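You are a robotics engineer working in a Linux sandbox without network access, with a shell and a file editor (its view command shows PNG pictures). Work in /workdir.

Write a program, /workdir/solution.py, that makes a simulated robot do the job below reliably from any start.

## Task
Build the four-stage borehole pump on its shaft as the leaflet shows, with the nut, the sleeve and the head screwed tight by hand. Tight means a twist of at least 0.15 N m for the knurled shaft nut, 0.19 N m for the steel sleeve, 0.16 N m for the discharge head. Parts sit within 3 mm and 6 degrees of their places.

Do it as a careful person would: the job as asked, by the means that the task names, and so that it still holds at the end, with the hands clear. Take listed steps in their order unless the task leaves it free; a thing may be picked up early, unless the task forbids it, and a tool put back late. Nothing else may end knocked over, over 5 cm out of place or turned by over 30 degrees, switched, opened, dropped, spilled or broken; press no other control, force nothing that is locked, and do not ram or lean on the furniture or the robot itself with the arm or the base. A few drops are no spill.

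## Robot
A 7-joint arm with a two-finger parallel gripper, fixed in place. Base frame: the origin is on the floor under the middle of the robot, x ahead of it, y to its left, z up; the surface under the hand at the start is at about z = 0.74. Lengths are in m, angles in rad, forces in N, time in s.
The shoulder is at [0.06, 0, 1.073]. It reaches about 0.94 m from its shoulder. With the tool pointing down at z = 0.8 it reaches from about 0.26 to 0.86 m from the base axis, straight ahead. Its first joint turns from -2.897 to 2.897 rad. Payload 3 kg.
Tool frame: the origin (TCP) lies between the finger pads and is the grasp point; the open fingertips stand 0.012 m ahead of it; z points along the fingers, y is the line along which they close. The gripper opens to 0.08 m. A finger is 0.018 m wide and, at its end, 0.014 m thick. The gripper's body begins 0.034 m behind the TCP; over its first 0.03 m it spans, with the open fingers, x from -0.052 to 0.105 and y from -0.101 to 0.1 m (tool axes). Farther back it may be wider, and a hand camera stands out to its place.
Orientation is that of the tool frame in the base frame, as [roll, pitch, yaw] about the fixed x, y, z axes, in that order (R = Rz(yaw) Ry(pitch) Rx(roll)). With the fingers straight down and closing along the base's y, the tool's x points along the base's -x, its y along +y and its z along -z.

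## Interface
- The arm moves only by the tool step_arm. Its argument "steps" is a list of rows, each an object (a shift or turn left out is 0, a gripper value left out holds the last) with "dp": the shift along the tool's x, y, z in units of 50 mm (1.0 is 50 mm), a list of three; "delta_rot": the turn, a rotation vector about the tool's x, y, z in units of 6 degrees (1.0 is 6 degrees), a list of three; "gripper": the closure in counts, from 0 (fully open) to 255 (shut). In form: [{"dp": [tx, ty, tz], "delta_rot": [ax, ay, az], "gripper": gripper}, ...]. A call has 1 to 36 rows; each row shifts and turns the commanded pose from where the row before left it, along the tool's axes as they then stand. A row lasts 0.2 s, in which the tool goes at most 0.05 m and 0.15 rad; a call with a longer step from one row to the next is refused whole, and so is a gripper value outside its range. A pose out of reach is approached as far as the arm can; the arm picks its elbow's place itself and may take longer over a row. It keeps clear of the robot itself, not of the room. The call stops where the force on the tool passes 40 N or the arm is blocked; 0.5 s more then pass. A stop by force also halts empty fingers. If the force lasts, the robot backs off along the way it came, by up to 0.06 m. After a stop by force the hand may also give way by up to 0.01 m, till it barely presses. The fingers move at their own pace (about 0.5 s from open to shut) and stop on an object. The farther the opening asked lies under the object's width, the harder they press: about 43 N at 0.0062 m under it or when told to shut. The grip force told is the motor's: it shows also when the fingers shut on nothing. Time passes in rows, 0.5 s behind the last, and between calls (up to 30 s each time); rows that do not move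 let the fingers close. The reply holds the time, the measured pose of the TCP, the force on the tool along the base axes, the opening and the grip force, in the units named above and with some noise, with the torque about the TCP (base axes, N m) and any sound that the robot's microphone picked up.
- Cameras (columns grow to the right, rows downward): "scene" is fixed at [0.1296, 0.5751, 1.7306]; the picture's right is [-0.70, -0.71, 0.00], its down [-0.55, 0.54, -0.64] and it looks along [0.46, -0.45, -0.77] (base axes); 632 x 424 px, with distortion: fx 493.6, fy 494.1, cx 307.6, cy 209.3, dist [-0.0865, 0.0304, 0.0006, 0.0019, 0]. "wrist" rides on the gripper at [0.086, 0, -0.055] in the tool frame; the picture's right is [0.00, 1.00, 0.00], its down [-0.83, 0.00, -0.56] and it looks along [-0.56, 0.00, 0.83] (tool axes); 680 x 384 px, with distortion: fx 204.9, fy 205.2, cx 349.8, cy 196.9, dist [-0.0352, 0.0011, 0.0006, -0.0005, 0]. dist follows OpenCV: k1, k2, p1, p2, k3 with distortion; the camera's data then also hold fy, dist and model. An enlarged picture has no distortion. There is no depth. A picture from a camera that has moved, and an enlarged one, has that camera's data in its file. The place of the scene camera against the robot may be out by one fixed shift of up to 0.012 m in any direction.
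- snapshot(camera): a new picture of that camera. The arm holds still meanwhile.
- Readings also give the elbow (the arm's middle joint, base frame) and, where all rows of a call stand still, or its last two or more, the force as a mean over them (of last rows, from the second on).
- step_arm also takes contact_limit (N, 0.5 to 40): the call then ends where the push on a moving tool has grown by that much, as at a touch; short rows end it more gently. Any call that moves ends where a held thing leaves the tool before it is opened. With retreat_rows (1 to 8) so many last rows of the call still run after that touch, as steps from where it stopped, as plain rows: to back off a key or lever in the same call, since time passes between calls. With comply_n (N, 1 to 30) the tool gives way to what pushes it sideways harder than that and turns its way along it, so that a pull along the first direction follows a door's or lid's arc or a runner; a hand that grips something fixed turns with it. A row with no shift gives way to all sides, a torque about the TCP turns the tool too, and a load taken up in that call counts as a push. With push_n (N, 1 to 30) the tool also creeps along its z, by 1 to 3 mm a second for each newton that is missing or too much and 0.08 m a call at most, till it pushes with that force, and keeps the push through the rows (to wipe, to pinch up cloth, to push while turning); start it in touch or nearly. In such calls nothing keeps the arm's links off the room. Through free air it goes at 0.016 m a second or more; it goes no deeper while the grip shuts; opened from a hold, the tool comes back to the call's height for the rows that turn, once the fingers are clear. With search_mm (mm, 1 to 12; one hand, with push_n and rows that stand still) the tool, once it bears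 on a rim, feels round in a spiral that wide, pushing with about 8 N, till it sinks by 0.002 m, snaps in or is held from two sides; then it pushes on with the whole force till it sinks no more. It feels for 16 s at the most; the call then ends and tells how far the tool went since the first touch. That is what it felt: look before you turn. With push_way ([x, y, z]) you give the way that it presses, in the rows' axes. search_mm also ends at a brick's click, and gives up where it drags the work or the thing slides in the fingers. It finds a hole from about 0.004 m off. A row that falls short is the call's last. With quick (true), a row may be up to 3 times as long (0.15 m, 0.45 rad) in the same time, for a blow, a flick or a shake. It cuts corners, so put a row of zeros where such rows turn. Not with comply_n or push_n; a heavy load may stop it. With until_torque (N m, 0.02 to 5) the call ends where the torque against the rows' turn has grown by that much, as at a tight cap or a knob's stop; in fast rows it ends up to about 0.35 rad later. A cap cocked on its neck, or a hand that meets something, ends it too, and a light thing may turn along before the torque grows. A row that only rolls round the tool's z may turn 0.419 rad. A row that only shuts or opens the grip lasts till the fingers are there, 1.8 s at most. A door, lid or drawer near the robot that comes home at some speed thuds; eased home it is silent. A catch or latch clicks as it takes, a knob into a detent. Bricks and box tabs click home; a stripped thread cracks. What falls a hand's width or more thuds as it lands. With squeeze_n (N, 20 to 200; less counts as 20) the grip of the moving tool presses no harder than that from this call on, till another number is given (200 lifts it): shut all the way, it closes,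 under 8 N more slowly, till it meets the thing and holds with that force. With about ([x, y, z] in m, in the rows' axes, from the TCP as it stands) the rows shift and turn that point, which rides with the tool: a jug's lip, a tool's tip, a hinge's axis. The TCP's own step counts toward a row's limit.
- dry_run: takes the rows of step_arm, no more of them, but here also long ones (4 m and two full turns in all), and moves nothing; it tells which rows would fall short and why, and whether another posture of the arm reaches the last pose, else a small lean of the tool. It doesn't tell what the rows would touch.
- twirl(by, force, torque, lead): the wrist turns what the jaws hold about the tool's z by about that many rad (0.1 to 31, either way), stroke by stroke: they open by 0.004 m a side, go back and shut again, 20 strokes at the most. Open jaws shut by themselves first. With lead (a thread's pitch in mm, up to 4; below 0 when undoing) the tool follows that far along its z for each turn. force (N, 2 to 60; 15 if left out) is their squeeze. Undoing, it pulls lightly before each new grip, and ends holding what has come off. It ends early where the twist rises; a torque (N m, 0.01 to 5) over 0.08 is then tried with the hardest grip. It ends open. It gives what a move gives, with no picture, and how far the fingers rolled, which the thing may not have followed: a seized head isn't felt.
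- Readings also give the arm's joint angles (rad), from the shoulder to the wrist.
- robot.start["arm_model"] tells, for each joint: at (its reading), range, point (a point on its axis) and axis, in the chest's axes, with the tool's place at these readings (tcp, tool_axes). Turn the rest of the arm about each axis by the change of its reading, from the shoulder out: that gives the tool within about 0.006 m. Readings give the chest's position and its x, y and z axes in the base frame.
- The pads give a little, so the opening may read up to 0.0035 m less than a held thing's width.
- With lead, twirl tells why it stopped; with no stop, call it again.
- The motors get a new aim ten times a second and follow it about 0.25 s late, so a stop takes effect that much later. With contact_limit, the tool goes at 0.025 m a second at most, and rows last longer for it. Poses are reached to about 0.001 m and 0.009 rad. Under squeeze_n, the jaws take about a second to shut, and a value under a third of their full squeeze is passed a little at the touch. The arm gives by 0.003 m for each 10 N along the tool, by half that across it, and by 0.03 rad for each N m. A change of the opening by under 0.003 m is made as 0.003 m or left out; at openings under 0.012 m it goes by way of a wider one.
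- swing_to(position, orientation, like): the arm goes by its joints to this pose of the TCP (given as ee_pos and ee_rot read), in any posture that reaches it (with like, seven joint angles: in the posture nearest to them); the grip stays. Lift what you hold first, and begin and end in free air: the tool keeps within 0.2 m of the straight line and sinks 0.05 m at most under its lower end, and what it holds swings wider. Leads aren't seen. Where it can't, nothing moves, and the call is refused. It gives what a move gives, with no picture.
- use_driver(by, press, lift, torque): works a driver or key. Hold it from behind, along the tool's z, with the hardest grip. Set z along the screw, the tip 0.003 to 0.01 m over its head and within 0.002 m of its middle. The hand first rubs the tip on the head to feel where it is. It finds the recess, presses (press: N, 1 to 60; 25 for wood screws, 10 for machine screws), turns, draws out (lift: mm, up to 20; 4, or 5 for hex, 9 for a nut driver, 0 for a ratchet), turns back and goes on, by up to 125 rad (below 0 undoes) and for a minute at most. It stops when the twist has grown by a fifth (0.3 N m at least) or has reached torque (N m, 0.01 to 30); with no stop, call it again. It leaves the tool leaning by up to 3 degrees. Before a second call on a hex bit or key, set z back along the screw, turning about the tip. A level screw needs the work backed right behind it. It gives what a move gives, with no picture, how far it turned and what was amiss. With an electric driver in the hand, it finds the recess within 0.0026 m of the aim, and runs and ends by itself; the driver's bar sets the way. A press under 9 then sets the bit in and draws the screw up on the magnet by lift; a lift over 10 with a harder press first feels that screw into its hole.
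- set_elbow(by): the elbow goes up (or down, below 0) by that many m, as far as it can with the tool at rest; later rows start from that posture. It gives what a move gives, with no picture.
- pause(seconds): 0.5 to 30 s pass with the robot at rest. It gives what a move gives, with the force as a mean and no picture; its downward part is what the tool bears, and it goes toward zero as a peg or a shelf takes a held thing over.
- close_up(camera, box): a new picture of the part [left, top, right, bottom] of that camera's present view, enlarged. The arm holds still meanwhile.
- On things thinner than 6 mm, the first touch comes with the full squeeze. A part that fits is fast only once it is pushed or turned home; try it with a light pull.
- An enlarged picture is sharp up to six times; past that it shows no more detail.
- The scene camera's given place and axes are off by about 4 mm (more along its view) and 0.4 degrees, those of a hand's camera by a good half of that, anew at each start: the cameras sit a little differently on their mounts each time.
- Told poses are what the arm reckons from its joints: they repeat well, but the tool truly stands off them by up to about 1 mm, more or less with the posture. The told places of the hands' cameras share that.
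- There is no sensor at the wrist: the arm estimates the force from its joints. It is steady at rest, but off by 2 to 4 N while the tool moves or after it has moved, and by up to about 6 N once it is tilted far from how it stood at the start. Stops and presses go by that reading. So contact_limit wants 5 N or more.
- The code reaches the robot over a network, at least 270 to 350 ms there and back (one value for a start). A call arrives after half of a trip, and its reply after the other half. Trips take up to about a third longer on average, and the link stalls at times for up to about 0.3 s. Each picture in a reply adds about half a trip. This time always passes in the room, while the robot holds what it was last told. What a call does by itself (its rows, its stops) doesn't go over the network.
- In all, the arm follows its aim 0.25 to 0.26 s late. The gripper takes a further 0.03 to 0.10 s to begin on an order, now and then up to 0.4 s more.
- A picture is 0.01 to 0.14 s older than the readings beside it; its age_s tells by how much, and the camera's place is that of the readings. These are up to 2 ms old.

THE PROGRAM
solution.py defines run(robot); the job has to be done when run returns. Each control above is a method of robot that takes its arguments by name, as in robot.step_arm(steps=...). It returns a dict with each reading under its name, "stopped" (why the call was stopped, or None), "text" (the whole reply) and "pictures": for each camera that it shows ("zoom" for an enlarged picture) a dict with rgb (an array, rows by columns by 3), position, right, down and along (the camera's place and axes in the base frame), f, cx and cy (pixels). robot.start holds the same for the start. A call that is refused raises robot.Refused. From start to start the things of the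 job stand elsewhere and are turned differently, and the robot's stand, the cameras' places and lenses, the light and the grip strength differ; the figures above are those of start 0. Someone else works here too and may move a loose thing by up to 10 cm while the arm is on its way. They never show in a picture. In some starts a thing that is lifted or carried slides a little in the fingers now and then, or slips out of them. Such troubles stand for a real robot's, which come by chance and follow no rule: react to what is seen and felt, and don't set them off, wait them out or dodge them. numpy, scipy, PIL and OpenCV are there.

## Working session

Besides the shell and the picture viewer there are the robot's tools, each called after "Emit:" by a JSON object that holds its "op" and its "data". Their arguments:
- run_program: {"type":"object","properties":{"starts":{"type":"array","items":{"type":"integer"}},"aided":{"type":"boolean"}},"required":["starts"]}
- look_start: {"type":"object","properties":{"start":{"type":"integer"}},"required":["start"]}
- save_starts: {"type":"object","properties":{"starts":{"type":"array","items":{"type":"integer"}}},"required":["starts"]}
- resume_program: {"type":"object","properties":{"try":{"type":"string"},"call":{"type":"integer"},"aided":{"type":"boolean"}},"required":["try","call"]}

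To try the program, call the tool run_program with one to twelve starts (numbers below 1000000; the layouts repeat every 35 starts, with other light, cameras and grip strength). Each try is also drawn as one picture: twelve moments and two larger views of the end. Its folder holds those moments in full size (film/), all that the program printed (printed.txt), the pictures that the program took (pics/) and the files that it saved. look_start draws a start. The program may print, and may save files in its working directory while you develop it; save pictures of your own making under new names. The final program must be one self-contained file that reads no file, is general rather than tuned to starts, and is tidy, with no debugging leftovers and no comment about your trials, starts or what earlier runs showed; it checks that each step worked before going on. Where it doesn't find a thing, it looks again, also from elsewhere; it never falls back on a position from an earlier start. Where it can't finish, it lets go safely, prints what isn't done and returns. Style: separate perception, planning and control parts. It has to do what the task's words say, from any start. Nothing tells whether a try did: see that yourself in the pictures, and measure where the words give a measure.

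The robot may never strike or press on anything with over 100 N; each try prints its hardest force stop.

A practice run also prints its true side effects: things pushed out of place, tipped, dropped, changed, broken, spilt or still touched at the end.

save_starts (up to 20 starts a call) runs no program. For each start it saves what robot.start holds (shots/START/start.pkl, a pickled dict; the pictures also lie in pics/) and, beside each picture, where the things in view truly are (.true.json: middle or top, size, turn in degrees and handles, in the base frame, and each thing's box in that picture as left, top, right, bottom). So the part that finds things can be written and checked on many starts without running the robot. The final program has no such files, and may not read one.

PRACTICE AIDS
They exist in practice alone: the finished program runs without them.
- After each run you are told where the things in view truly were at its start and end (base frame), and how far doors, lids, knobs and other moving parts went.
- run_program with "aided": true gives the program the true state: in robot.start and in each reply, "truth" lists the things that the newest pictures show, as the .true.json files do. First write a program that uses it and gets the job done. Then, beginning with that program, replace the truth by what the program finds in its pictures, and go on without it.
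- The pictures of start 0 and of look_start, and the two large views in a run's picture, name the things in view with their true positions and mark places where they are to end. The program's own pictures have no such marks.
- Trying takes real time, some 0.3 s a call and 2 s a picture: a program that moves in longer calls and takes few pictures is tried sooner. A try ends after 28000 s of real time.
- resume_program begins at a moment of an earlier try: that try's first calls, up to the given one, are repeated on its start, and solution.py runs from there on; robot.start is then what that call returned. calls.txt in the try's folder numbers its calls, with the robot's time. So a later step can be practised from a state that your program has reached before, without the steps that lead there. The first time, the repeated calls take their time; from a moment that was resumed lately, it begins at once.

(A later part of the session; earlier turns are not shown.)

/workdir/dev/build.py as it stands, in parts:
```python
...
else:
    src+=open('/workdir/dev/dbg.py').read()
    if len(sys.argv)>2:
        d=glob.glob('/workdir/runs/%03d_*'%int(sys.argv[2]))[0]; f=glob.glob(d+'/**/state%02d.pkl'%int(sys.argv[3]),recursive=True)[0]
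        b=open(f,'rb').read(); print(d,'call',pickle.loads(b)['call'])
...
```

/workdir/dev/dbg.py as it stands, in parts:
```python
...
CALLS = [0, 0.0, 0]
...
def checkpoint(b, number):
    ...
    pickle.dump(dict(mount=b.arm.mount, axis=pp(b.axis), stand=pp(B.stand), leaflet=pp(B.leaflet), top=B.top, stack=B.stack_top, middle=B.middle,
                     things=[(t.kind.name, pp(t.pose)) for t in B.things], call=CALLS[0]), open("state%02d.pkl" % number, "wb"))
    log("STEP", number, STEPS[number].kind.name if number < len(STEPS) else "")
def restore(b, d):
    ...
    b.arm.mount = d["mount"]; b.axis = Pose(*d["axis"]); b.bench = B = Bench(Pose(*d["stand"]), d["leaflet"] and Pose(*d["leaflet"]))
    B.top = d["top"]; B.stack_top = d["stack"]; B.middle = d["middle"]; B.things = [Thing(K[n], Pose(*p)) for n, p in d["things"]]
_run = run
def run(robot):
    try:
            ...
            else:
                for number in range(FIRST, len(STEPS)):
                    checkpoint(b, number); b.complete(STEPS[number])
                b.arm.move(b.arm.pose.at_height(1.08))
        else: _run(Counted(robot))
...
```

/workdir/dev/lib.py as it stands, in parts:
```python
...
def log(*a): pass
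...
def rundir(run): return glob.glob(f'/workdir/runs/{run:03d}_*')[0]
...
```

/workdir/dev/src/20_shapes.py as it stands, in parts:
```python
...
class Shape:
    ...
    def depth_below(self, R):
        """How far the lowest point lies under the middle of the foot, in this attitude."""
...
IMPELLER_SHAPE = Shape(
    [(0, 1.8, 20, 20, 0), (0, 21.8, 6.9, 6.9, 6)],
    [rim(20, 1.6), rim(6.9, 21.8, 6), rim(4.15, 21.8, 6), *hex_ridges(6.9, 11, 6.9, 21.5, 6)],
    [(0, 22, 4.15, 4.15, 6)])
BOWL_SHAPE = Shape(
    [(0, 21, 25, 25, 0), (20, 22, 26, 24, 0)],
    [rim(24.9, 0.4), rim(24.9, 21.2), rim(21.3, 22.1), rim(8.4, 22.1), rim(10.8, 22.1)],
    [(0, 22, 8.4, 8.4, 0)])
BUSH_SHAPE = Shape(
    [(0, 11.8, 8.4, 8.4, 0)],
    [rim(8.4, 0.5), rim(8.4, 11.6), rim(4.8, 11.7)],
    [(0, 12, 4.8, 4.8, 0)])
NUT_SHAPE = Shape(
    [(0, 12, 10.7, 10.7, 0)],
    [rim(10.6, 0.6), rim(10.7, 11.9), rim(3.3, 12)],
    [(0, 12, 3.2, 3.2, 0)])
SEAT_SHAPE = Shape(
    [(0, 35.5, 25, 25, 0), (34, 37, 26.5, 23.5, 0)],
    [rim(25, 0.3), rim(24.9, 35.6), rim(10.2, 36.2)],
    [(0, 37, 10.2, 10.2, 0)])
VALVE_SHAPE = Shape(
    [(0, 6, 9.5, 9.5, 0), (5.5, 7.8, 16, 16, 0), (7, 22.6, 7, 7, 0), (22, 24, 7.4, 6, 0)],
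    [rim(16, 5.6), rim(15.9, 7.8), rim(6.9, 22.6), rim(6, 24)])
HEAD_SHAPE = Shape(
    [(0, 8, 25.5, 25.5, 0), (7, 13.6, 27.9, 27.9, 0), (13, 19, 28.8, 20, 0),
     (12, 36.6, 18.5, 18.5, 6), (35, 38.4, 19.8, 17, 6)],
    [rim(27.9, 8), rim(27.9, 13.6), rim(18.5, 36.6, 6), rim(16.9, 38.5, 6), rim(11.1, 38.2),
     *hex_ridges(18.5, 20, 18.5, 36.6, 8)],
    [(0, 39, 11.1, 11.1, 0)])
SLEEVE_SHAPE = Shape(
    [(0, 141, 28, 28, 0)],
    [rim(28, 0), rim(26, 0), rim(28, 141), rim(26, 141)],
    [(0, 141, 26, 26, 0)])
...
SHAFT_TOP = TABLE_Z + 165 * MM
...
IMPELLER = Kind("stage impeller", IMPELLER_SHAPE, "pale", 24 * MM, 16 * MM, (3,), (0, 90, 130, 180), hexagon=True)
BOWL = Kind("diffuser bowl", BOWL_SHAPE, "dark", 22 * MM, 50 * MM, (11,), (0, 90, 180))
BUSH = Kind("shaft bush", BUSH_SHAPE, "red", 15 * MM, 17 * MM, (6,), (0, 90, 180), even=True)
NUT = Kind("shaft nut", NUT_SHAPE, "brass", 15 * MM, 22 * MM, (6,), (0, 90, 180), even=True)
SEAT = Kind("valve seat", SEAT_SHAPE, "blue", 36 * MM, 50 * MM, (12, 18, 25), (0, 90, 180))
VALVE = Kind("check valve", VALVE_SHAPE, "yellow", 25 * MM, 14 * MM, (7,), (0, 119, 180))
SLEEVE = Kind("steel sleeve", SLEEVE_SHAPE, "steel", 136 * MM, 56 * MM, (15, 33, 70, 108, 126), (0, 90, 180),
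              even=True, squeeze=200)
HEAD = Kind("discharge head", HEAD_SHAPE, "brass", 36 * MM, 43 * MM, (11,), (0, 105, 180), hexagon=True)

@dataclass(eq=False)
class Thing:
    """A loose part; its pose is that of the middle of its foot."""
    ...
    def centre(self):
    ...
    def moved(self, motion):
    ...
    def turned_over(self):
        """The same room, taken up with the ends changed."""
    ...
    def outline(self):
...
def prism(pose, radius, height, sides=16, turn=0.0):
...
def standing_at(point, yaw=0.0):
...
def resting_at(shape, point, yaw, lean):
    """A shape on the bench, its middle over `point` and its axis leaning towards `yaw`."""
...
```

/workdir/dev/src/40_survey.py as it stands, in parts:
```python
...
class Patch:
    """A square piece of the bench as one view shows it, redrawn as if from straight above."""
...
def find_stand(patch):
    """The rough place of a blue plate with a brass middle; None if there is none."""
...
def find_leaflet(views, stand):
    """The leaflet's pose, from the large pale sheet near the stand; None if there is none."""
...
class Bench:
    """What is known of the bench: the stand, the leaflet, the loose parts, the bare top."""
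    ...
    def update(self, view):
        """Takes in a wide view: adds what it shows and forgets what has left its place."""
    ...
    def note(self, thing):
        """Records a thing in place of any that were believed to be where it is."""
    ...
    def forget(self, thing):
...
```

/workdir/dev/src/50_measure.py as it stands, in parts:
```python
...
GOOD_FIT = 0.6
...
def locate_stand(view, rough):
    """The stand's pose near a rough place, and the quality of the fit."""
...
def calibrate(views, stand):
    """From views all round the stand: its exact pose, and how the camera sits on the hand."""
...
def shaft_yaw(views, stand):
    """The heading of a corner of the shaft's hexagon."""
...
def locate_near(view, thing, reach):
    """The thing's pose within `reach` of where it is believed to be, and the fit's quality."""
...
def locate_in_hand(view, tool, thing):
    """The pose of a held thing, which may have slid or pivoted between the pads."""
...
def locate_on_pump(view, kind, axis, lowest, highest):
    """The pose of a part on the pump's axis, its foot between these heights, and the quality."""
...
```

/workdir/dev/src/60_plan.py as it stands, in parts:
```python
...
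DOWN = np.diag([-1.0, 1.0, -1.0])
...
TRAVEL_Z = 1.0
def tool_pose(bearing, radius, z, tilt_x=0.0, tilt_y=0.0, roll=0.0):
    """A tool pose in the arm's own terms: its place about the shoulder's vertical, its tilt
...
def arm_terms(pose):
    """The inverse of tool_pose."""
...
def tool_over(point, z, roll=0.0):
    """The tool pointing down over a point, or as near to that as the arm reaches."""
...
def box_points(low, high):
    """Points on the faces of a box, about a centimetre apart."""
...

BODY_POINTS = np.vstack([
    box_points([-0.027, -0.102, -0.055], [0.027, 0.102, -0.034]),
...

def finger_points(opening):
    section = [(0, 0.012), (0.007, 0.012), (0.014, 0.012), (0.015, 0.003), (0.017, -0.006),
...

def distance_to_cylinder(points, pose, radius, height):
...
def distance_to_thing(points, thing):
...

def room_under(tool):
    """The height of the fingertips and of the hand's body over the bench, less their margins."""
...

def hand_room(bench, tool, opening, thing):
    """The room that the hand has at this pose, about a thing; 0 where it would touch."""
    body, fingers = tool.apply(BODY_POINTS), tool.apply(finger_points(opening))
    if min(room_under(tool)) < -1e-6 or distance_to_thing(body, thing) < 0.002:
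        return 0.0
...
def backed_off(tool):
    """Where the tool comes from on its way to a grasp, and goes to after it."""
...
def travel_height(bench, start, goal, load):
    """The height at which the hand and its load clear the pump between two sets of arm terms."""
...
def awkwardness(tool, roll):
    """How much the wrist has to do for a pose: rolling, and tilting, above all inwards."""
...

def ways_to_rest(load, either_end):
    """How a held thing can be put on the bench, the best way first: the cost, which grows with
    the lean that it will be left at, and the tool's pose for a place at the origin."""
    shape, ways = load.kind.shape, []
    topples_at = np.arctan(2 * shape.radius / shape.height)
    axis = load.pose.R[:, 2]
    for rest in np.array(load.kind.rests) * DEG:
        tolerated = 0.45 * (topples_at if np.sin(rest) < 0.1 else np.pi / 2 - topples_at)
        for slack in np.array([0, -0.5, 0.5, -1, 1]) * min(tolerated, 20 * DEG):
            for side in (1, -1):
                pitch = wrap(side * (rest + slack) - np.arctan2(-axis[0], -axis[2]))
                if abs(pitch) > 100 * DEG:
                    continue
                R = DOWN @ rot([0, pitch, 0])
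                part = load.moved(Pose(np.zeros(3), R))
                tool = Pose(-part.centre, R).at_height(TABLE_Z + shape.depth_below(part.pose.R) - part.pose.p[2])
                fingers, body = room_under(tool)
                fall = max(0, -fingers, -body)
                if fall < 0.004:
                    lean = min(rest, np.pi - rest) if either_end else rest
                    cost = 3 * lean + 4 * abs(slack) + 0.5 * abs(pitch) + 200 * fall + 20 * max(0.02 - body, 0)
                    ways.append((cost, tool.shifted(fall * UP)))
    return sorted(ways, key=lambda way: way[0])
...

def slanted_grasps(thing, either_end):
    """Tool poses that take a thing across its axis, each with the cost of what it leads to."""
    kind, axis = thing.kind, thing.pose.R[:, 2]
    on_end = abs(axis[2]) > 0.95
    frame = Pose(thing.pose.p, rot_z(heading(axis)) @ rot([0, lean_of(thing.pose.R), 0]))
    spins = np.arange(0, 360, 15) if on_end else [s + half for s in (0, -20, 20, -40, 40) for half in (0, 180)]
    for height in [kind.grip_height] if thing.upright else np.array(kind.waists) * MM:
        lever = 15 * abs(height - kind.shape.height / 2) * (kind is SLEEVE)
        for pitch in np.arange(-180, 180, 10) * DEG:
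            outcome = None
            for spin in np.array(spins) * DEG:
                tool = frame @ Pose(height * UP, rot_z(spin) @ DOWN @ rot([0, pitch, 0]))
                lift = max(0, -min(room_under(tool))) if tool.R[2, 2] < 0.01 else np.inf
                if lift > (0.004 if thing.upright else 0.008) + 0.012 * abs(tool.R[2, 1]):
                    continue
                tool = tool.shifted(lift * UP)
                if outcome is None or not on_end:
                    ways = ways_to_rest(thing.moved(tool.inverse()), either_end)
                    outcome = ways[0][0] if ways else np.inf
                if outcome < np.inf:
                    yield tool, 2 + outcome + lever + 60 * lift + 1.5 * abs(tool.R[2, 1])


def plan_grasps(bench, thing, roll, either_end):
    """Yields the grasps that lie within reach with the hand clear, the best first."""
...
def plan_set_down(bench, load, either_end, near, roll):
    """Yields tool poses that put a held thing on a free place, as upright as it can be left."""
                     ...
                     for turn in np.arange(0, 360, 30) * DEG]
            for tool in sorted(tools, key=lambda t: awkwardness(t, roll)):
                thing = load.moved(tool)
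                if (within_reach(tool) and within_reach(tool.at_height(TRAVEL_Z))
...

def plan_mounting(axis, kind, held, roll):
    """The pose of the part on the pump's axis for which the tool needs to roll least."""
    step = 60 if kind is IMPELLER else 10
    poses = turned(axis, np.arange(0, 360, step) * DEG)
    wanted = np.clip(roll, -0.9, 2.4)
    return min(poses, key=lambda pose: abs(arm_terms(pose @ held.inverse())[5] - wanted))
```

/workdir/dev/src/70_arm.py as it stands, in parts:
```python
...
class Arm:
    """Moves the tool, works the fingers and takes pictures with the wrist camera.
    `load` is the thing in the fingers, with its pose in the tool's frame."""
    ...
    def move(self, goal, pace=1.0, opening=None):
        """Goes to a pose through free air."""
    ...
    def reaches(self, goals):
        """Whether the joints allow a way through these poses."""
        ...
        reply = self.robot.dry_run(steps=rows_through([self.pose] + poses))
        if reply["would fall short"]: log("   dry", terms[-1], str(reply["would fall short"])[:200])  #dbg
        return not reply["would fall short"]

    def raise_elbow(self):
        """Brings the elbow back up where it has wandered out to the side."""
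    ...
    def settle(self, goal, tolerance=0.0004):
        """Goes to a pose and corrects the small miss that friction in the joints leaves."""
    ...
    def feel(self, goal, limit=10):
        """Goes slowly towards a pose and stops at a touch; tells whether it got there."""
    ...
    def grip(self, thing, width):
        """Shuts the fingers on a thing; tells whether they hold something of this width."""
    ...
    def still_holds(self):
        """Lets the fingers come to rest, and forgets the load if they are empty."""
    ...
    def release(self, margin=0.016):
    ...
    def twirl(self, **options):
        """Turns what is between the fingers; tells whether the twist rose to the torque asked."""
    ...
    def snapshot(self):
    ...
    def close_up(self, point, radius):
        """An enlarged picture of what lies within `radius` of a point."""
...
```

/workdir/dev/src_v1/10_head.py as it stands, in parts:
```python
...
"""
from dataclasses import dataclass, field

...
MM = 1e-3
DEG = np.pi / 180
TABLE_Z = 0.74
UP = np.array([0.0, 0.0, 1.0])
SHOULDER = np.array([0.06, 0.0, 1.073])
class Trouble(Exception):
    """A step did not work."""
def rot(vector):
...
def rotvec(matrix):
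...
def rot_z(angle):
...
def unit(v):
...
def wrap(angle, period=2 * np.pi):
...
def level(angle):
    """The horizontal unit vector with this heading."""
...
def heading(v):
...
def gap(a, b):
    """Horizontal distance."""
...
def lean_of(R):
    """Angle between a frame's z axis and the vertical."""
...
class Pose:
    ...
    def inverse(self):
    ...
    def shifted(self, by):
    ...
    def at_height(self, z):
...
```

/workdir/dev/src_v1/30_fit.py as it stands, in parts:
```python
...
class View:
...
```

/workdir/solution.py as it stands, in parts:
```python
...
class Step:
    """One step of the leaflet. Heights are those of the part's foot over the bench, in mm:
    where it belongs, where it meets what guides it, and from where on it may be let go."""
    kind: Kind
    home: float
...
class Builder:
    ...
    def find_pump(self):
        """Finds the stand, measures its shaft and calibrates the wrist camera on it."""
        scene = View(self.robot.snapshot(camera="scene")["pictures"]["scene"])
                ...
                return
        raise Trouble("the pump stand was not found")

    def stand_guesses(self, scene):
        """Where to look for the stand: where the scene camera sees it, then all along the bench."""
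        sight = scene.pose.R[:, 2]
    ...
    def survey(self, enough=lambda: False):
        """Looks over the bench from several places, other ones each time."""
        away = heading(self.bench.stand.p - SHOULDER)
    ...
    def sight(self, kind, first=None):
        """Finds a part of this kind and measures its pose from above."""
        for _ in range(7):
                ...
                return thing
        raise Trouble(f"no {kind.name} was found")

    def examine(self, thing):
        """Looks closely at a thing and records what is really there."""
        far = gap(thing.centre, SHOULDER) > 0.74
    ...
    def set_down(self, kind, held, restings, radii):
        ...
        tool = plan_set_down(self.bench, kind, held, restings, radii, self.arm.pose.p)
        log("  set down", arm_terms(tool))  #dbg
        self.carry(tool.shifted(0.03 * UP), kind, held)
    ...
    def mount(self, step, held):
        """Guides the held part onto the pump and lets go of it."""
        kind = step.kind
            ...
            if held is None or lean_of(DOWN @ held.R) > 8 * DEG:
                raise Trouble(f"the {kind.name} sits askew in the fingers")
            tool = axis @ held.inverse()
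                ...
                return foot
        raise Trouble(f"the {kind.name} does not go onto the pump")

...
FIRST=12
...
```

```bash
cd /workdir && cat > dev/src/80_job.py <<'E'


# ======================================================================================
# The job
# ======================================================================================

@dataclass(frozen=True)
class Step:
    """One step of the leaflet. Heights are those of the part's foot over the bench, in mm:
    where it belongs, where it meets what guides it, and from where on it may be let go.
    A screwed part has a `thread` of that length and is tightened with `torque`."""
    kind: Kind
    home: float
    gate: float
    caught: float
    thread: float = 0.0
    pitch: float = 0.0
    torque: float = 0.0

    def over_home(self, pose):
        return (pose.p[2] - over_bench(self.home)) / MM

    def is_placed(self, pose):
        """Whether the part is home, or on its thread."""
        return self.over_home(pose) < self.thread + 2.2 and lean_of(pose.R) < 4 * DEG


STAGES = [step for foot in (53, 75, 97, 119)
          for step in (Step(IMPELLER, foot + 1, 154, 147), Step(BOWL, foot, max(foot + 24, 120), foot + 100))]
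BUSH_STEP = Step(BUSH, 142, 154, 148)
NUT_STEP = Step(NUT, 153.3, 166, 162, thread=5.7, pitch=1.0, torque=0.28)
SEAT_STEP = Step(SEAT, 140.7, 146, 144)
VALVE_STEP = Step(VALVE, 173, 180, 176)
SLEEVE_STEP = Step(SLEEVE, 45, 180, 53, thread=4.5, pitch=1.5, torque=0.4)
HEAD_STEP = Step(HEAD, 178.8, 188, 185.5, thread=4.5, pitch=1.5, torque=0.35)
STEPS = STAGES + [BUSH_STEP, NUT_STEP, SEAT_STEP, VALVE_STEP, SLEEVE_STEP, HEAD_STEP]

PALM_CLEAR_Z = SHAFT_TOP - 0.029
LOOK_ALIKES = (HEAD, VALVE, NUT)
TRIES_PER_STEP = 8


def over_bench(millimetres):
    return TABLE_Z + millimetres * MM


class NoThread(Trouble):
    """A screwed part sank into its place without meeting a thread."""


class Builder:
    def __init__(self, robot):
        self.robot = robot
        self.arm = Arm(robot)
        self.bench = None
        self.axis = None
        self.surveys = 0
        self.sleeve_top = None
        self.done = 0

    # ---- getting about ----

    def route(self, goal, height=None):
        arm = self.arm
        return arm.route(goal, height or travel_height(self.bench, arm.terms, arm_terms(goal), arm.load))

    def go(self, goal, height=None, opening=None):
        """Goes to a pose over the top of all that stands on the bench."""
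        for pose in self.route(goal, height):
            rising = pose is not goal and gap(pose.p, self.arm.pose.p) < 0.003
            self.arm.move(pose, opening=None if rising else opening)
            if self.arm.pose.p[2] > TRAVEL_Z - 0.005 and not self.arm.load:
                self.arm.raise_elbow()

    def first_in_reach(self, tools):
        """The index of the first of these poses that the arm can be brought to; None if none."""
        for index, tool in enumerate(itertools.islice(tools, 30)):
            if self.arm.reaches(self.route(backed_off(tool)) + [tool]):
                return index
        return None

    # ---- getting to know the bench ----

    def find_pump(self):
        """Finds the stand, measures its shaft and calibrates the wrist camera on it."""
        scene = View(self.robot.snapshot(camera="scene")["pictures"]["scene"])
        for rough in self.stand_guesses(scene):
            self.go(tool_over(rough - 0.06 * unit(rough - SHOULDER), 1.08), 1.08, opening=0.08)
            wide = self.arm.snapshot()
            rough = find_stand(Patch(wide, rough, 0.3))
            if rough is None:
                continue
            stand, quality = locate_stand(self.arm.close_up(rough + 0.03 * UP, 0.1), rough)
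            log("stand", stand.p, heading(stand.R[:, 0]), quality)  #dbg
            if quality > 0.5 and self.measure_shaft(stand):
                self.bench.leaflet = find_leaflet([scene, wide], self.bench.stand)
                log("leaflet", self.bench.leaflet and self.bench.leaflet.p)  #dbg
                return
        raise Trouble("the pump stand was not found")

    def stand_guesses(self, scene):
        """Where to look for the stand: where the scene camera sees it, then all along the bench."""
        sight = scene.pose.R[:, 2]
        middle = scene.pose.p + sight * (TABLE_Z - scene.pose.p[2]) / sight[2]
        seen = find_stand(Patch(scene, middle, 0.45))
        if seen is not None:
            yield seen
        for turn in (0, 0.4, -0.4, 0.8, -0.8):
            yield tool_pose(heading(middle - SHOULDER) + turn, 0.58, TABLE_Z).p

    def measure_shaft(self, stand):
        views = []
        for roll in (-1.57, 0, 1.57, 3.14):
            self.go(tool_over(stand.p, SHAFT_TOP + 0.045, roll), SHAFT_TOP + 0.045)
            views += [self.arm.close_up(stand.p + 0.03 * UP, 0.075),
                      self.arm.close_up(stand.at_height(SHAFT_TOP - 0.012).p, 0.018)]
        stand, mount, quality = calibrate(views, stand)
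        log("calib", stand.p, heading(stand.R[:, 0]), mount, quality)  #dbg
        if quality < GOOD_FIT:
            return False
        self.arm.mount = mount
        self.axis = standing_at(stand.p, shaft_yaw(views, stand))
        log("hex", heading(self.axis.R[:, 0]) / DEG)  #dbg
        self.bench = Bench(stand, None)
        return True

    def survey(self, enough=lambda: False):
        """Looks over the bench from several places, other ones each time."""
        away = heading(self.bench.stand.p - SHOULDER)
        shift = (0, 0.17, -0.17)[self.surveys % 3]
        self.surveys += 1
        for turn, radius in ((0, 0.68), (0.42, 0.68), (0.5, 0.42), (0, 0.38), (-0.5, 0.42), (-0.42, 0.68)):
            self.go(tool_pose(away + turn + shift, radius, 1.06), opening=0.08)
            self.bench.update(self.arm.snapshot())
            if enough():
                break
        log("survey", [(t.kind.name.split()[-1], *t.centre[:2].round(3).tolist()) for t in self.bench.things])  #dbg

    # ---- finding a part ----

    def candidates(self, kind):
        things = [t for t in self.bench.things if t.kind is kind and gap(t.centre, SHOULDER) < 0.95]
        return sorted(things, key=lambda t: gap(t.centre, self.bench.stand.p))

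    def sight(self, kind, first=None):
        """Finds a part of this kind and measures its pose from above."""
        for _ in range(5):
            if not self.candidates(kind):
                self.survey(enough=lambda: self.candidates(kind))
            things = self.candidates(kind)
            if not things and kind in LOOK_ALIKES:
                things = [t for other in LOOK_ALIKES for t in self.candidates(other)]
            if not things:
                continue
            thing = first if first in things else next(
                (t for t in things if next(plan_grasps(self.bench, t, self.arm.roll, True), None)), things[0])
            thing = self.examine(thing)
            if thing and thing.kind is kind:
                return thing
        raise Trouble(f"no {kind.name} was found")

    def examine(self, thing):
        """Looks closely at a thing and records what is really there."""
        far = gap(thing.centre, SHOULDER) > 0.74
        roll = np.clip(self.arm.roll, -0.6, 0.6) if far else np.clip(self.arm.roll, -1.2, 2.8)
        self.go(tool_over(thing.centre, TRAVEL_Z, roll), opening=0.08)
        found = self.identify(thing)
        if found is None:
            self.bench.forget(thing)
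            self.bench.update(self.arm.snapshot())
            nearby = [t for t in self.candidates(thing.kind) if gap(t.centre, thing.centre) < 0.015]
            found = self.identify(nearby[0]) if nearby else None
            for unconfirmed in nearby:
                self.bench.forget(unconfirmed)
        if found:
            found = self.right_way_round(found)
            self.bench.forget(thing)
            self.bench.note(found)
        return found

    def identify(self, thing):
        shape = thing.kind.shape
        view = self.arm.close_up(thing.centre, max(shape.radius, shape.height / 2) + 0.022)
        others = [k for k in LOOK_ALIKES if k is not thing.kind] if thing.kind in LOOK_ALIKES else []
        for kind in [thing.kind] + others:
            pose, quality = locate_near(view, Thing(kind, thing.pose), 0.022)
            log("  look", kind.name, pose.p, (pose.p - thing.pose.p)[:2] / MM, round(lean_of(pose.R) / DEG), round(quality, 2))  #dbg
            if quality > GOOD_FIT:
                return Thing(kind, pose)
        return None

    def either_end(self, kind):
        return kind.even and (kind is not SLEEVE or self.sleeve_top is None)

    def right_way_round(self, thing):
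        """Gives a part whose ends look alike the ends that it is known to have, else the handy ones."""
        axis = thing.pose.R[:, 2]
        if thing.kind is SLEEVE and self.sleeve_top is not None and abs(axis @ self.sleeve_top) < 0.5:
            self.sleeve_top = None
        top = UP if self.either_end(thing.kind) else self.sleeve_top
        return thing.turned_over() if thing.kind.even and axis @ top < 0 else thing

    def note_sleeve_top(self, load):
        """Remembers where the sleeve's top end points as it leaves the fingers."""
        if load.kind is SLEEVE and self.sleeve_top is not None:
            self.sleeve_top = (self.arm.pose @ load.pose).R[:, 2]

    # ---- handling a part ----

    def pick(self, thing):
        """Takes a thing from the bench; tells whether it is held upright and straight."""
        kind, shape = thing.kind, thing.kind.shape
        grasps, trial = itertools.tee(plan_grasps(self.bench, thing, self.arm.roll, self.either_end(kind)))
        index = self.first_in_reach(grasp.tool for grasp in trial)
        if index is None:
            raise Trouble(f"there is no way to grasp the {kind.name}")
        grasp = next(itertools.islice(grasps, index, None))
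        log("  grasp", arm_terms(grasp.tool), grasp.straight, round(grasp.opening, 3), round(grasp.cost, 1))  #dbg
        self.go(backed_off(grasp.tool), opening=grasp.opening)
        view = self.arm.close_up(thing.centre, max(shape.radius, shape.height / 2) + 0.012)
        pose, quality = locate_near(view, thing, 0.006)
        log("  hover", (pose.p - thing.pose.p)[:2] / MM, round(quality, 2))  #dbg
        if quality < GOOD_FIT:
            raise Trouble(f"the {kind.name} is no longer where it was")
        tool = pose @ thing.pose.inverse() @ grasp.tool
        thing.pose = pose
        if not self.arm.feel(tool, limit=8):
            raise Trouble(f"the hand touched something on its way to the {kind.name}")
        if not self.arm.grip(thing, grasp.width):
            self.arm.release()
            raise Trouble(f"the fingers missed the {kind.name}")
        self.bench.forget(thing)
        return grasp.straight

    def measure_load(self):
        """Measures how the held part really sits between the fingers; tells whether that worked."""
        arm, shape = self.arm, self.arm.load.kind.shape
        thing = arm.load.moved(arm.pose)
        view = arm.close_up(thing.centre, max(shape.radius, shape.height / 2) + 0.016)
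        pose, quality = locate_in_hand(view, arm.pose, thing)
        found = arm.pose.inverse() @ pose
        log("  in hand", (found.p - arm.load.pose.p) / MM, rotvec(found.R @ arm.load.pose.R.T) / DEG, round(quality, 2))  #dbg
        if quality > 0.45:
            arm.load = Thing(thing.kind, found)
        return quality > 0.45

    def set_down(self):
        """Puts the held part on a free place, as nearly upright as it can, and lets go of it."""
        arm, kind = self.arm, self.arm.load.kind
        for _ in range(2):
            tools, trial = itertools.tee(
                plan_set_down(self.bench, arm.load, self.either_end(kind), arm.load.moved(arm.pose).centre, arm.roll))
            index = self.first_in_reach(trial)
            if index is None:
                raise Trouble(f"there is no place to put the {kind.name} down")
            tool = next(itertools.islice(tools, index, None))
            log("  set down", arm_terms(tool), round(lean_of((tool @ arm.load.pose).R) / DEG))  #dbg
            self.go(tool.shifted(0.025 * UP))
            before = arm.load
            self.measure_load()
            if np.abs(arm.load.outline() - before.outline()).max() < 0.003:
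                break
        arm.feel(tool.shifted(-0.001 * UP), limit=8)
        thing = arm.load.moved(arm.pose)
        self.note_sleeve_top(arm.load)
        arm.release()
        arm.move(backed_off(arm.pose), pace=0.4)
        lean = min(np.array(kind.rests) * DEG, key=lambda rest: abs(rest - lean_of(thing.pose.R)))
        thing.pose = resting_at(kind.shape, thing.centre, heading(thing.pose.R[:, 2]), lean)
        self.bench.note(thing)
        return thing

    def fetch(self, kind):
        """Gets a part of this kind into the hand, upright and straight."""
        thing = None
        for _ in range(6):
            if self.pick(self.sight(kind, first=thing)):
                return
            thing = self.set_down()
        raise Trouble(f"the {kind.name} could not be stood upright")

    # ---- working on the pump ----

    def mount(self, step):
        """Guides the held part onto the pump and lets go of it."""
        arm, kind = self.arm, step.kind
        above = max(self.bench.stack_top, SHAFT_TOP) + 0.012
        axis = plan_mounting(self.axis.at_height(above), arm.load, arm.roll)
        for _ in range(4):
            self.go(axis @ arm.load.pose.inverse())
            if not self.measure_load() or lean_of(DOWN @ arm.load.pose.R) > 8 * DEG:
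                raise Trouble(f"the {kind.name} sits askew in the fingers")
            tool = axis @ arm.load.pose.inverse()
            drop = tool.p[2] - above
            arm.settle(tool.shifted(-0.008 * UP))
            gate = tool.at_height(over_bench(step.gate + 1.5) + drop)
            if arm.feel(gate):
                arm.settle(gate)
                arm.feel(tool.at_height(max(over_bench(step.home - 0.5) + drop, PALM_CLEAR_Z)), limit=12)
            log("  foot at", (arm.pose.p[2] - drop - TABLE_Z) / MM)  #dbg
            if arm.pose.p[2] - drop < over_bench(step.caught):
                return arm.release()
            arm.feel(tool, limit=15)
        raise Trouble(f"the {kind.name} does not go onto the pump")

    def look_on_pump(self, step, highest):
        """The pose of the step's part on the pump, its foot at most so high; None if not there."""
        shape, home, highest = step.kind.shape, over_bench(step.home), over_bench(highest)
        height = max(highest + shape.height, SHAFT_TOP, self.bench.stack_top) + 0.04
        near = gap(self.arm.pose.p, self.axis.p) < 0.02
        self.go(tool_over(self.axis.p, height, self.arm.roll), height if near else max(height, TRAVEL_Z))
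        view = self.arm.close_up(self.axis.at_height((home + highest) / 2 + 0.7 * shape.height).p,
                                 shape.radius + 0.02 + 0.3 * (highest - home))
        pose, quality = locate_on_pump(view, step.kind, self.axis, home - 0.004, highest)
        log("  on pump", (pose.p - self.axis.at_height(home).p) / MM, lean_of(pose.R) / DEG, round(quality, 2))  #dbg
        return pose if quality > GOOD_FIT else None

    def inspect(self, step, anywhere=False):
        """Looks for the step's part about its place, and higher up where it may have stuck."""
        heights = [step.home + step.thread + 6, max(step.gate, 166) + 2]
        for highest in heights[::-1] if anywhere else heights:
            pose = self.look_on_pump(step, highest)
            if pose is not None:
                return pose
        return None

    def take_position(self, kind, pose):
        """Brings the open fingers round a part on the pump, in line with the shaft."""
        tool = tool_over(self.axis.p, pose.p[2] + kind.grip_height, np.clip(self.arm.roll, -1.4, 2.9))
        if tool.p[2] < PALM_CLEAR_Z:
            raise Trouble(f"the {kind.name} is stuck where the fingers cannot reach it")
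        self.go(tool.shifted(0.025 * UP), tool.p[2] + 0.025, opening=kind.width + 0.016)
        self.arm.feel(tool, limit=8)
        self.arm.settle(tool, tolerance=0.0006)

    def screw_tight(self, step, pose):
        """Turns a part that is on its thread till it is seen to be home and felt to be tight."""
        for _ in range(6):
            self.take_position(step.kind, pose)
            force = 15 if step.over_home(pose) > 1 else 40
            tight = self.arm.twirl(by=31, force=force, torque=step.torque, lead=step.pitch)
            pose = self.inspect(step)
            if pose is None:
                break
            if tight and step.over_home(pose) < 1:
                return
        raise Trouble(f"the {step.kind.name} did not come tight")

    def unscrew(self, step, pose):
        """Turns a part off its thread."""
        self.take_position(step.kind, pose)
        for _ in range(4):
            self.arm.twirl(by=-31, force=25, torque=3 * step.torque, lead=-step.pitch)
            if self.arm.opening < step.kind.width + 0.002:
                return
        raise Trouble(f"the {step.kind.name} does not come off")

    def lift_off(self, kind, pose):
        """Shuts the fingers on a part on the pump and draws it up and clear."""
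        arm = self.arm
        if not arm.grip(Thing(kind, pose), kind.width):
            raise Trouble(f"the fingers missed the {kind.name} on the pump")
        rise = max(self.bench.stack_top, SHAFT_TOP) + 0.012 - pose.p[2]
        if not arm.feel(arm.pose.shifted(rise * UP), limit=15):
            arm.release()
            raise Trouble(f"the {kind.name} does not come off the pump")

    def turn_sleeve_over(self, head):
        """Takes the head and the sleeve off again, so that the sleeve's other end can go up."""
        self.take_position(HEAD, head)
        self.lift_off(HEAD, head)
        self.set_down()
        sleeve = self.inspect(SLEEVE_STEP)
        if sleeve is None:
            raise Trouble("the sleeve is not to be seen on the pump")
        self.unscrew(SLEEVE_STEP, sleeve)
        self.sleeve_top = -UP
        self.go_back_to(SEAT_STEP)
        self.lift_off(SLEEVE, sleeve.at_height(self.arm.pose.p[2] - SLEEVE.grip_height))
        self.arm.load = self.arm.load.turned_over()
        self.set_down()

    def go_back_to(self, step):
        self.done = min(self.done, STEPS.index(step))

    def complete(self, step, look_first):
        """Does one step of the leaflet, or what is left of it, and checks it."""
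        pose = self.inspect(step, anywhere=True) if look_first else None
        if pose is None or not step.is_placed(pose):
            if pose is None:
                self.fetch(step.kind)
            else:
                self.take_position(step.kind, pose)
                self.lift_off(step.kind, pose)
            self.mount(step)
            pose = self.inspect(step)
            if pose is None or not step.is_placed(pose):
                raise Trouble(f"the {step.kind.name} is not in its place")
            if step is HEAD_STEP and step.over_home(pose) < step.thread / 2:
                return self.turn_sleeve_over(pose)
        if step.thread:
            self.screw_tight(step, pose)
        self.bench.stack_top = max(self.bench.stack_top, over_bench(step.home) + step.kind.shape.height)
        self.done += 1

    def empty_hand(self):
        """After a trouble: puts down what the fingers still hold."""
        load = self.arm.load
        if self.arm.still_holds():
            self.set_down()
        elif load:
            self.note_sleeve_top(load)

    def assemble(self):
        troubles, reached, unsure = 0, 0, False
        while self.done < len(STEPS):
            checkpoint(self, self.done)  #dbg
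            try:
                self.empty_hand()
                self.complete(STEPS[self.done], unsure)
                unsure = self.done < reached and STEPS[self.done] is not SLEEVE_STEP
            except Trouble as trouble:
                print(f"Step {self.done + 1}: {trouble}.")
                troubles, unsure = troubles + 1, True
                if troubles == TRIES_PER_STEP:
                    raise
            if self.done > reached:
                troubles, reached = 0, self.done

    def build(self):
        self.find_pump()
        self.survey()
        self.assemble()
        self.arm.move(self.arm.pose.at_height(1.08))


def run(robot):
    Builder(robot).build()
E
python3 - <<'E'
f='/workdir/dev/src/10_head.py'; s=open(f).read()
s=s.replace("from dataclasses import","import itertools\nfrom dataclasses import"); open(f,'w').write(s)
f='/workdir/dev/src/60_plan.py'; s=open(f).read()
s=s.replace("def plan_mounting(axis, kind, held, roll):","def plan_mounting(axis, load, roll):").replace("step = 60 if kind is IMPELLER else 10","step = 60 if load.kind is IMPELLER else 10").replace("arm_terms(pose @ held.inverse())[5] - wanted","arm_terms(pose @ load.pose.inverse())[5] - wanted")
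open(f,'w').write(s)
f='/workdir/dev/src/70_arm.py'; s=open(f).read()
s=s.replace('''        if reply["would fall short"]: log("   dry", terms[-1], str(reply["would fall short"])[:200])  #dbg
        return not reply["would fall short"]''','''        if "row" in str(reply.get("would fall short")): log("   dry", terms[-1], reply["text"][:200])  #dbg
        return "row" not in str(reply.get("would fall short"))''')
open(f,'w').write(s)
f='/workdir/dev/dbg.py'; s=open(f).read()
s=s.replace('''call=CALLS[0]), open("state%02d.pkl" % number, "wb"))''','''call=CALLS[0], done=b.done, sleeve_top=b.sleeve_top), open("state%03d.pkl" % CALLS[0], "wb"))''')
s=s.replace('''if number < len(STEPS) else "")''','''if number < len(STEPS) else "", b.arm.reply["joint angles"])''')
s=s.replace('''B.top = d["top"];''','''b.done = d.get("done", FIRST); b.sleeve_top = d.get("sleeve_top"); B.top = d["top"];''')
s=s.replace('''                for number in range(FIRST, len(STEPS)):
                    checkpoint(b, number); b.complete(STEPS[number])
''','''                b.assemble()
''')
open(f,'w').write(s)
f='/workdir/dev/build.py'; s=open(f).read()
s=s.replace("f=glob.glob(d+'/**/state%02d.pkl'%int(sys.argv[3]),recursive=True)[0]","f=(glob.glob(d+'/state%02d.pkl'%int(sys.argv[3]))+glob.glob(d+'/state%03d.pkl'%int(sys.argv[3])))[0]")
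open(f,'w').write(s)
E
cat > /tmp/t11.py <<'E'
exec(open('/workdir/dev/lib.py').read())
import time
d=pickle.load(open(rundir(14)+'/state13.pkl','rb'))
B=Bench(Pose(*d['stand']),Pose(*d['leaflet'])); B.top=d['top']; B.middle=d['middle']; B.stack_top=.85
for kind in (IMPELLER,BOWL,BUSH,NUT,SEAT,VALVE,SLEEVE,HEAD):
  for lean in kind.rests[1:]:
    for either in ((False,True) if kind is SLEEVE and lean==90 else (kind.even and kind is not SLEEVE,)):
      if either and lean==180: continue
      th=Thing(kind,resting_at(kind.shape,np.array([.55,-.2,0]),.5,lean*DEG)); t0=time.time(); out=[]
      for it in range(4):
        B.things=[th]
        g=next(plan_grasps(B,th,0.5,either),None)
        if g is None: out.append('NONE'); break
        if g.straight: break
        load=th.moved(g.tool.inverse()); B.things=[]
        tool=next(plan_set_down(B,load,either,th.centre,arm_terms(g.tool)[5]),None)
        if tool is None: out.append('NOPLACE'); break
        t2=load.moved(tool); l=lean_of(t2.pose.R)
        sg=lambda T: round(np.degrees(np.arctan2(T.R[2,0],-T.R[2,2])))
        out.append(f"pick {sg(g.tool)} z{(g.tool.p[2]-.74)*1e3:.0f} h{(th.pose.inverse()@g.tool).p[2]*1e3:.0f} put {sg(tool)} z{(tool.p[2]-.74)*1e3:.0f} lean {l/DEG:.0f}")
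        r=min(np.array(kind.rests)*DEG,key=lambda r:abs(r-l)); th=Thing(kind,resting_at(kind.shape,t2.centre,heading(t2.pose.R[:,2]),r))
        if either and th.pose.R[2,2]<-.5: th=th.turned_over()
      print(kind.name,lean,either,' | '.join(out),round(time.time()-t0,1))
E
python3 /tmp/t11.py
```

```text
stage impeller 90 False pick 60 z28 h3 put -10 z15 lean 20 0.2
stage impeller 130 False pick 20 z18 h3 put -20 z20 lean 90 | pick 60 z28 h3 put -10 z15 lean 20 0.5
stage impeller 180 False pick -30 z19 h3 put 54 z20 lean 96 | pick 60 z28 h3 put -10 z15 lean 20 0.4
diffuser bowl 90 False pick 60 z28 h11 put -20 z16 lean 10 0.2
diffuser bowl 180 False pick -30 z19 h3 put 55 z27 lean 95 | pick 60 z28 h11 put -20 z16 lean 10 0.4
shaft bush 90 True pick 0 z14 h6 put 0 z14 lean 90 | pick 0 z14 h6 put 0 z14 lean 90 | pick 0 z14 h6 put 0 z14 lean 90 | pick 0 z14 h6 put 0 z14 lean 90 0.8
shaft nut 90 True pick 0 z14 h6 put 0 z14 lean 90 | pick 0 z14 h6 put 0 z14 lean 90 | pick 0 z14 h6 put 0 z14 lean 90 | pick 0 z14 h6 put 0 z14 lean 90 0.8
valve seat 90 False pick 60 z28 h25 put -30 z25 lean 0 0.4
valve seat 180 False pick 60 z28 h9 put -30 z27 lean 90 | pick 60 z28 h18 put -30 z19 lean 0 0.7
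check valve 119 False pick -1 z14 h7 put -1 z14 lean 119 | pick -1 z14 h7 put -1 z14 lean 119 | pick -1 z14 h7 put -1 z14 lean 119 | pick -1 z14 h7 put -1 z14 lean 119 0.8
check valve 180 False pick 50 z17 h7 put -11 z15 lean 119 | pick -1 z14 h7 put -1 z14 lean 119 | pick -1 z14 h7 put -1 z14 lean 119 | pick -1 z14 h7 put -1 z14 lean 119 0.8
steel sleeve 90 False pick 10 z28 h126 put -80 z126 lean 0 0.5
steel sleeve 90 True pick 0 z28 h70 put 85 z73 lean 175 0.6
steel sleeve 180 False pick 90 z73 h68 put 0 z28 lean 90 | pick 0 z28 h70 put 85 z72 lean 5 1.2
discharge head 105 False pick -5 z28 h11 put -5 z28 lean 105 | pick -5 z28 h11 put -5 z28 lean 105 | pick -5 z28 h11 put -5 z28 lean 105 | pick -5 z28 h11 put -5 z28 lean 105 0.9
discharge head 180 False pick -30 z27 h11 put 45 z28 lean 105 | pick -36 z35 h9 put 50 z20 lean 20 0.5
```

```bash
cd /workdir && python3 - <<'E'
f='dev/src/60_plan.py'; s=open(f).read()
i=s.index('BODY_POINTS = '); j=s.index('def finger_points')
s=s[:i]+'''PALM_POINTS = np.vstack([
    box_points([-0.027, -0.102, -0.055], [0.027, 0.102, -0.034]),
    box_points([-0.032, -0.102, -0.105], [0.032, 0.102, -0.06])[::2],
    box_points([0.07, -0.018, -0.085], [0.107, 0.018, -0.046]),
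    box_points([0.035, -0.006, -0.11], [0.07, 0.006, -0.075]),
    box_points([-0.053, -0.03, -0.085], [-0.03, 0.03, -0.046])])
WRIST_POINTS = np.vstack([prism(Pose(-z * UP), 0.068, 0, sides=12) for z in (0.13, 0.17, 0.21, 0.25, 0.29)])
BODY_POINTS = np.vstack([PALM_POINTS, WRIST_POINTS])


'''+s[j:]
i=s.index('def room_under'); j=s.index('def hand_room')
s=s[:i]+'''def too_low_by(tool):
    """How far the tool has to rise for fingertips, palm and wrist to keep clear of the bench."""
    lowest = min((points @ tool.R[2]).min() - margin for points, margin in (
        (finger_points(0), 0.002), (PALM_POINTS, 0.005), (WRIST_POINTS, 0.028)))
    return max(TABLE_Z - tool.p[2] - lowest, 0.0)


'''+s[j:]
s=s.replace("if min(room_under(tool)) < -1e-6 or","if too_low_by(tool) > 1e-6 or")
i=s.index('def ways_to_rest'); j=s.index('@dataclass\nclass Grasp')
s=s[:i]+'''def ways_to_rest(load, either_end):
    """How a held thing can be put on the bench, the best way first: the cost, which grows with
    the lean that it will be left at, and the tool's pose for a place at the origin."""
    kind, axis, ways = load.kind, load.pose.R[:, 2], []
    for rest in kind.rests:
        left_at = min(rest, 180 - rest) if either_end else rest
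        most = kind.rights_itself if left_at == 0 else 10
        for slack, side in itertools.product(range(-most, most + 1, 5), (1, -1)):
            pitch = wrap(side * (rest + slack) * DEG - np.arctan2(-axis[0], -axis[2]))
            if abs(pitch) > 100 * DEG or not 0 <= rest + slack <= 180:
                continue
            R = DOWN @ rot([0, pitch, 0])
            part = load.moved(Pose(np.zeros(3), R))
            tool = Pose(-part.centre, R).at_height(TABLE_Z + kind.shape.depth_below(part.pose.R) - part.pose.p[2])
            fall = too_low_by(tool)
            if fall < min(0.012, 0.0005 * (kind.rights_itself + 2)):
                cost = 0.06 * left_at + 1.2 * abs(slack) / max(most, 5) + 0.5 * abs(pitch) + 100 * fall
                ways.append((cost, tool.shifted(fall * UP)))
    return sorted(ways, key=lambda way: way[0])


'''+s[j:]
i=s.index('def slanted_grasps'); j=s.index('def plan_grasps')
s=s[:i]+'''def slanted_grasps(thing, either_end):
    """Tool poses that take a thing across its axis, each with the cost of what it leads to."""
    kind, axis = thing.kind, thing.pose.R[:, 2]
    frame = Pose(thing.pose.p, rot_z(heading(axis)) @ rot([0, lean_of(thing.pose.R), 0]))
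    on_end = abs(axis[2]) > 0.95
    heights = [kind.grip_height] if thing.upright else np.array(kind.waists) * MM
    for height, pitch, spin in itertools.product(heights, range(-180, 180, 5), [0] if on_end else [0, -20, 20, -40, 40]):
        lever = 15 * abs(height - kind.shape.height / 2) * (kind is SLEEVE)
        for half_turn in (0,) if on_end else (0, 180):
            tool = frame @ Pose(height * UP, rot_z((spin + half_turn) * DEG) @ DOWN @ rot([0, pitch * DEG, 0]))
            lift = too_low_by(tool)
            off_pad = np.abs(lift * tool.R[2, ::2]) > ([0.003, 0.004] if thing.upright else [0.007, 0.0095])
            if tool.R[2, 2] > 0.01 or off_pad.any():
                continue
            tool = tool.shifted(lift * UP)
            for outcome, _ in ways_to_rest(thing.moved(tool.inverse()), either_end)[:1]:
                for turn in range(0, 360, 15) if on_end else (0,):
                    about_axis = Pose(frame.p, rot_z(turn * DEG)) @ Pose(-frame.p)
                    yield about_axis @ tool, 2 + outcome + lever + 60 * lift + 1.5 * abs(tool.R[2, 1])


'''+s[j:]
open(f,'w').write(s)
f='dev/src/20_shapes.py'; s=open(f).read()
i=s.index('@dataclass(frozen=True)\nclass Kind'); j=s.index('@dataclass(eq=False)')
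s=s[:i]+'''@dataclass(frozen=True)
class Kind:
    """A sort of part. Upright, it is gripped `grip_height` over its foot, where it is `width`
    wide; otherwise at one of its `waists` (mm), where it is widest. It stays on the bench at
    the leans in `rests`, and `rights_itself` from a lean of so many degrees. An `even` part
    looks the same either way up."""
    name: str
    shape: Shape
    colour: str
    grip_height: float
    width: float
    waists: tuple
    rests: tuple
    rights_itself: int
    even: bool = False
    hexagon: bool = False
    squeeze: float = 30


IMPELLER = Kind("stage impeller", IMPELLER_SHAPE, "pale", 0.024, 0.016, (3,), (0, 90, 130, 180), 50, hexagon=True)
BOWL = Kind("diffuser bowl", BOWL_SHAPE, "dark", 0.022, 0.05, (11,), (0, 90, 180), 35)
BUSH = Kind("shaft bush", BUSH_SHAPE, "red", 0.015, 0.017, (6,), (0, 90, 180), 25, even=True)
NUT = Kind("shaft nut", NUT_SHAPE, "brass", 0.015, 0.022, (6,), (0, 90, 180), 25, even=True)
SEAT = Kind("valve seat", SEAT_SHAPE, "blue", 0.036, 0.05, (12, 18, 25), (0, 90, 180), 25)
VALVE = Kind("check valve", VALVE_SHAPE, "yellow", 0.025, 0.014, (7,), (0, 119, 180), 50)
SLEEVE = Kind("steel sleeve", SLEEVE_SHAPE, "steel", 0.136, 0.056, (15, 35, 70, 106, 126), (0, 90, 180), 0,
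              even=True, squeeze=200)
HEAD = Kind("discharge head", HEAD_SHAPE, "brass", 0.036, 0.043, (11,), (0, 105, 180), 35, hexagon=True)


'''+s[j:]
open(f,'w').write(s)
E
python3 /tmp/t11.py
```

```text
stage impeller 90 False pick 20 z20 h3 put -25 z17 lean 45 | pick 25 z20 h3 put -20 z16 lean 45 | pick 25 z20 h3 put -20 z16 lean 45 | pick 25 z20 h3 put -20 z16 lean 45 1.4
stage impeller 130 False pick 50 z18 h3 put -30 z19 lean 50 | pick 25 z20 h3 put -20 z16 lean 45 | pick 25 z20 h3 put -20 z16 lean 45 | pick 25 z20 h3 put -20 z16 lean 45 1.5
stage impeller 180 False pick -30 z19 h3 put 55 z22 lean 95 | pick -30 z20 h3 put 15 z16 lean 45 | pick -30 z20 h3 put 15 z16 lean 45 | pick -30 z20 h3 put 15 z16 lean 45 1.3
diffuser bowl 90 False pick 50 z26 h11 put -25 z17 lean 15 0.3
diffuser bowl 180 False pick -30 z19 h3 put 60 z28 lean 90 | pick -25 z26 h11 put 50 z17 lean 15 0.5
shaft bush 90 True pick -25 z17 h6 put 50 z17 lean 165 0.2
shaft nut 90 True pick -25 z17 h6 put 50 z17 lean 165 0.3
valve seat 90 False pick 60 z28 h25 put -30 z25 lean 0 0.6
valve seat 180 False pick -30 z25 h12 put 60 z28 lean 90 | pick -35 z29 h25 put 55 z25 lean 0 1.0
check valve 119 False pick 49 z17 h6 put -20 z16 lean 50 0.3
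check valve 180 False pick 50 z17 h7 put -11 z15 lean 119 | pick 49 z17 h6 put -20 z16 lean 50 0.5
steel sleeve 90 False pick 0 z28 h126 put -90 z126 lean 0 0.7
steel sleeve 90 True pick 0 z28 h35 put 90 z106 lean 180 0.6
steel sleeve 180 False pick -85 z108 h33 put 5 z28 lean 90 | pick -5 z28 h106 put 85 z106 lean 0 1.6
discharge head 105 False pick 0 z28 h11 put 0 z28 lean 105 | pick 0 z28 h11 put 0 z28 lean 105 | pick 0 z28 h11 put 0 z28 lean 105 | pick 0 z28 h11 put 0 z28 lean 105 1.1
discharge head 180 False pick -30 z27 h11 put 45 z28 lean 105 | pick -20 z28 h11 put 55 z22 lean 30 0.5
```

```bash
cd /workdir && python3 - <<'E'
f='dev/src/60_plan.py'; s=open(f).read()
s=s.replace('''    if too_low_by(tool) > 1e-6 or distance_to_thing(body, thing) < 0.002:
        return 0.0
''','''    near_thing = min(distance_to_cylinder(body, thing.pose @ Pose(z0 * MM * UP), max(r0, r1) * MM, (z1 - z0) * MM)
                     for z0, z1, r0, r1, _ in thing.kind.shape.bodies)
    if too_low_by(tool) > 1e-6 or near_thing < 0.0025:
        return 0.0
''')
s=s.replace('''            for tool in sorted(tools, key=lambda t: awkwardness(t, roll)):
''','''            outward = level(heading(place - SHOULDER))
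            for tool in sorted(tools, key=lambda t: awkwardness(t, roll) + abs(t.R @ load.pose.R[:, 2] @ outward)):
''')
open(f,'w').write(s)
f='dev/src/20_shapes.py'; s=open(f).read()
s=s.replace('''    squeeze: float = 30

''','''    squeeze: float = 30

    def comes_to_rest(self, lean):
        """The lean at which the part ends up when it is let go at this one."""
        if lean < (self.rights_itself + 5) * DEG:
            return 0.0
        return min(np.array(self.rests) * DEG, key=lambda rest: abs(rest - lean))

''')
open(f,'w').write(s)
f='dev/src/80_job.py'; s=open(f).read()
s=s.replace("lean = min(np.array(kind.rests) * DEG, key=lambda rest: abs(rest - lean_of(thing.pose.R)))","lean = kind.comes_to_rest(lean_of(thing.pose.R))")
open(f,'w').write(s)
s=open('/tmp/t11.py').read().replace("r=min(np.array(kind.rests)*DEG,key=lambda r:abs(r-l))","r=kind.comes_to_rest(l)"); open('/tmp/t11.py','w').write(s)
E
python3 /tmp/t11.py
cat > dev/exp/unflip.py <<'E'
def experiment(b):
    r=b.arm.robot.dry_run(steps=[{"dp":[0,0,-.2]}]); log({k:v for k,v in r.items() if k!="truth"})
    b.assemble()
    a=b.arm
    b.go(tool_over(b.axis.p,1.05,0),opening=.08)
E
python3 dev/build.py dev 14 13 dev/exp/unflip.py
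```

```text
stage impeller 90 False pick 20 z20 h3 put -25 z17 lean 45 0.3
stage impeller 130 False pick 50 z18 h3 put -30 z19 lean 50 0.3
stage impeller 180 False pick -30 z19 h3 put 55 z22 lean 95 | pick -30 z20 h3 put 15 z16 lean 45 0.5
diffuser bowl 90 False pick 50 z26 h11 put -25 z17 lean 15 0.3
diffuser bowl 180 False pick -30 z19 h3 put 60 z28 lean 90 | pick 50 z26 h11 put -25 z17 lean 15 0.5
shaft bush 90 True pick -25 z17 h6 put 50 z17 lean 165 0.2
shaft nut 90 True pick -25 z17 h6 put 50 z17 lean 165 0.3
valve seat 90 False pick 60 z28 h25 put -30 z25 lean 0 0.6
valve seat 180 False pick -30 z25 h12 put 60 z28 lean 90 | pick 55 z26 h18 put -30 z20 lean 5 0.9
check valve 119 False pick 49 z17 h6 put -20 z16 lean 50 0.3
check valve 180 False pick 50 z17 h7 put -11 z15 lean 119 | pick 49 z17 h6 put -20 z16 lean 50 0.5
steel sleeve 90 False pick 0 z28 h126 put -90 z126 lean 0 0.8
steel sleeve 90 True pick 0 z28 h35 put 90 z106 lean 180 0.7
steel sleeve 180 False pick -85 z108 h33 put 5 z28 lean 90 | pick 0 z28 h106 put 90 z106 lean 0 1.7
discharge head 105 False pick 55 z28 h11 put -30 z19 lean 20 0.3
discharge head 180 False pick -30 z27 h11 put 45 z28 lean 105 | pick -35 z29 h11 put 50 z19 lean 20 0.5
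/workdir/runs/014_start0 call 407
```

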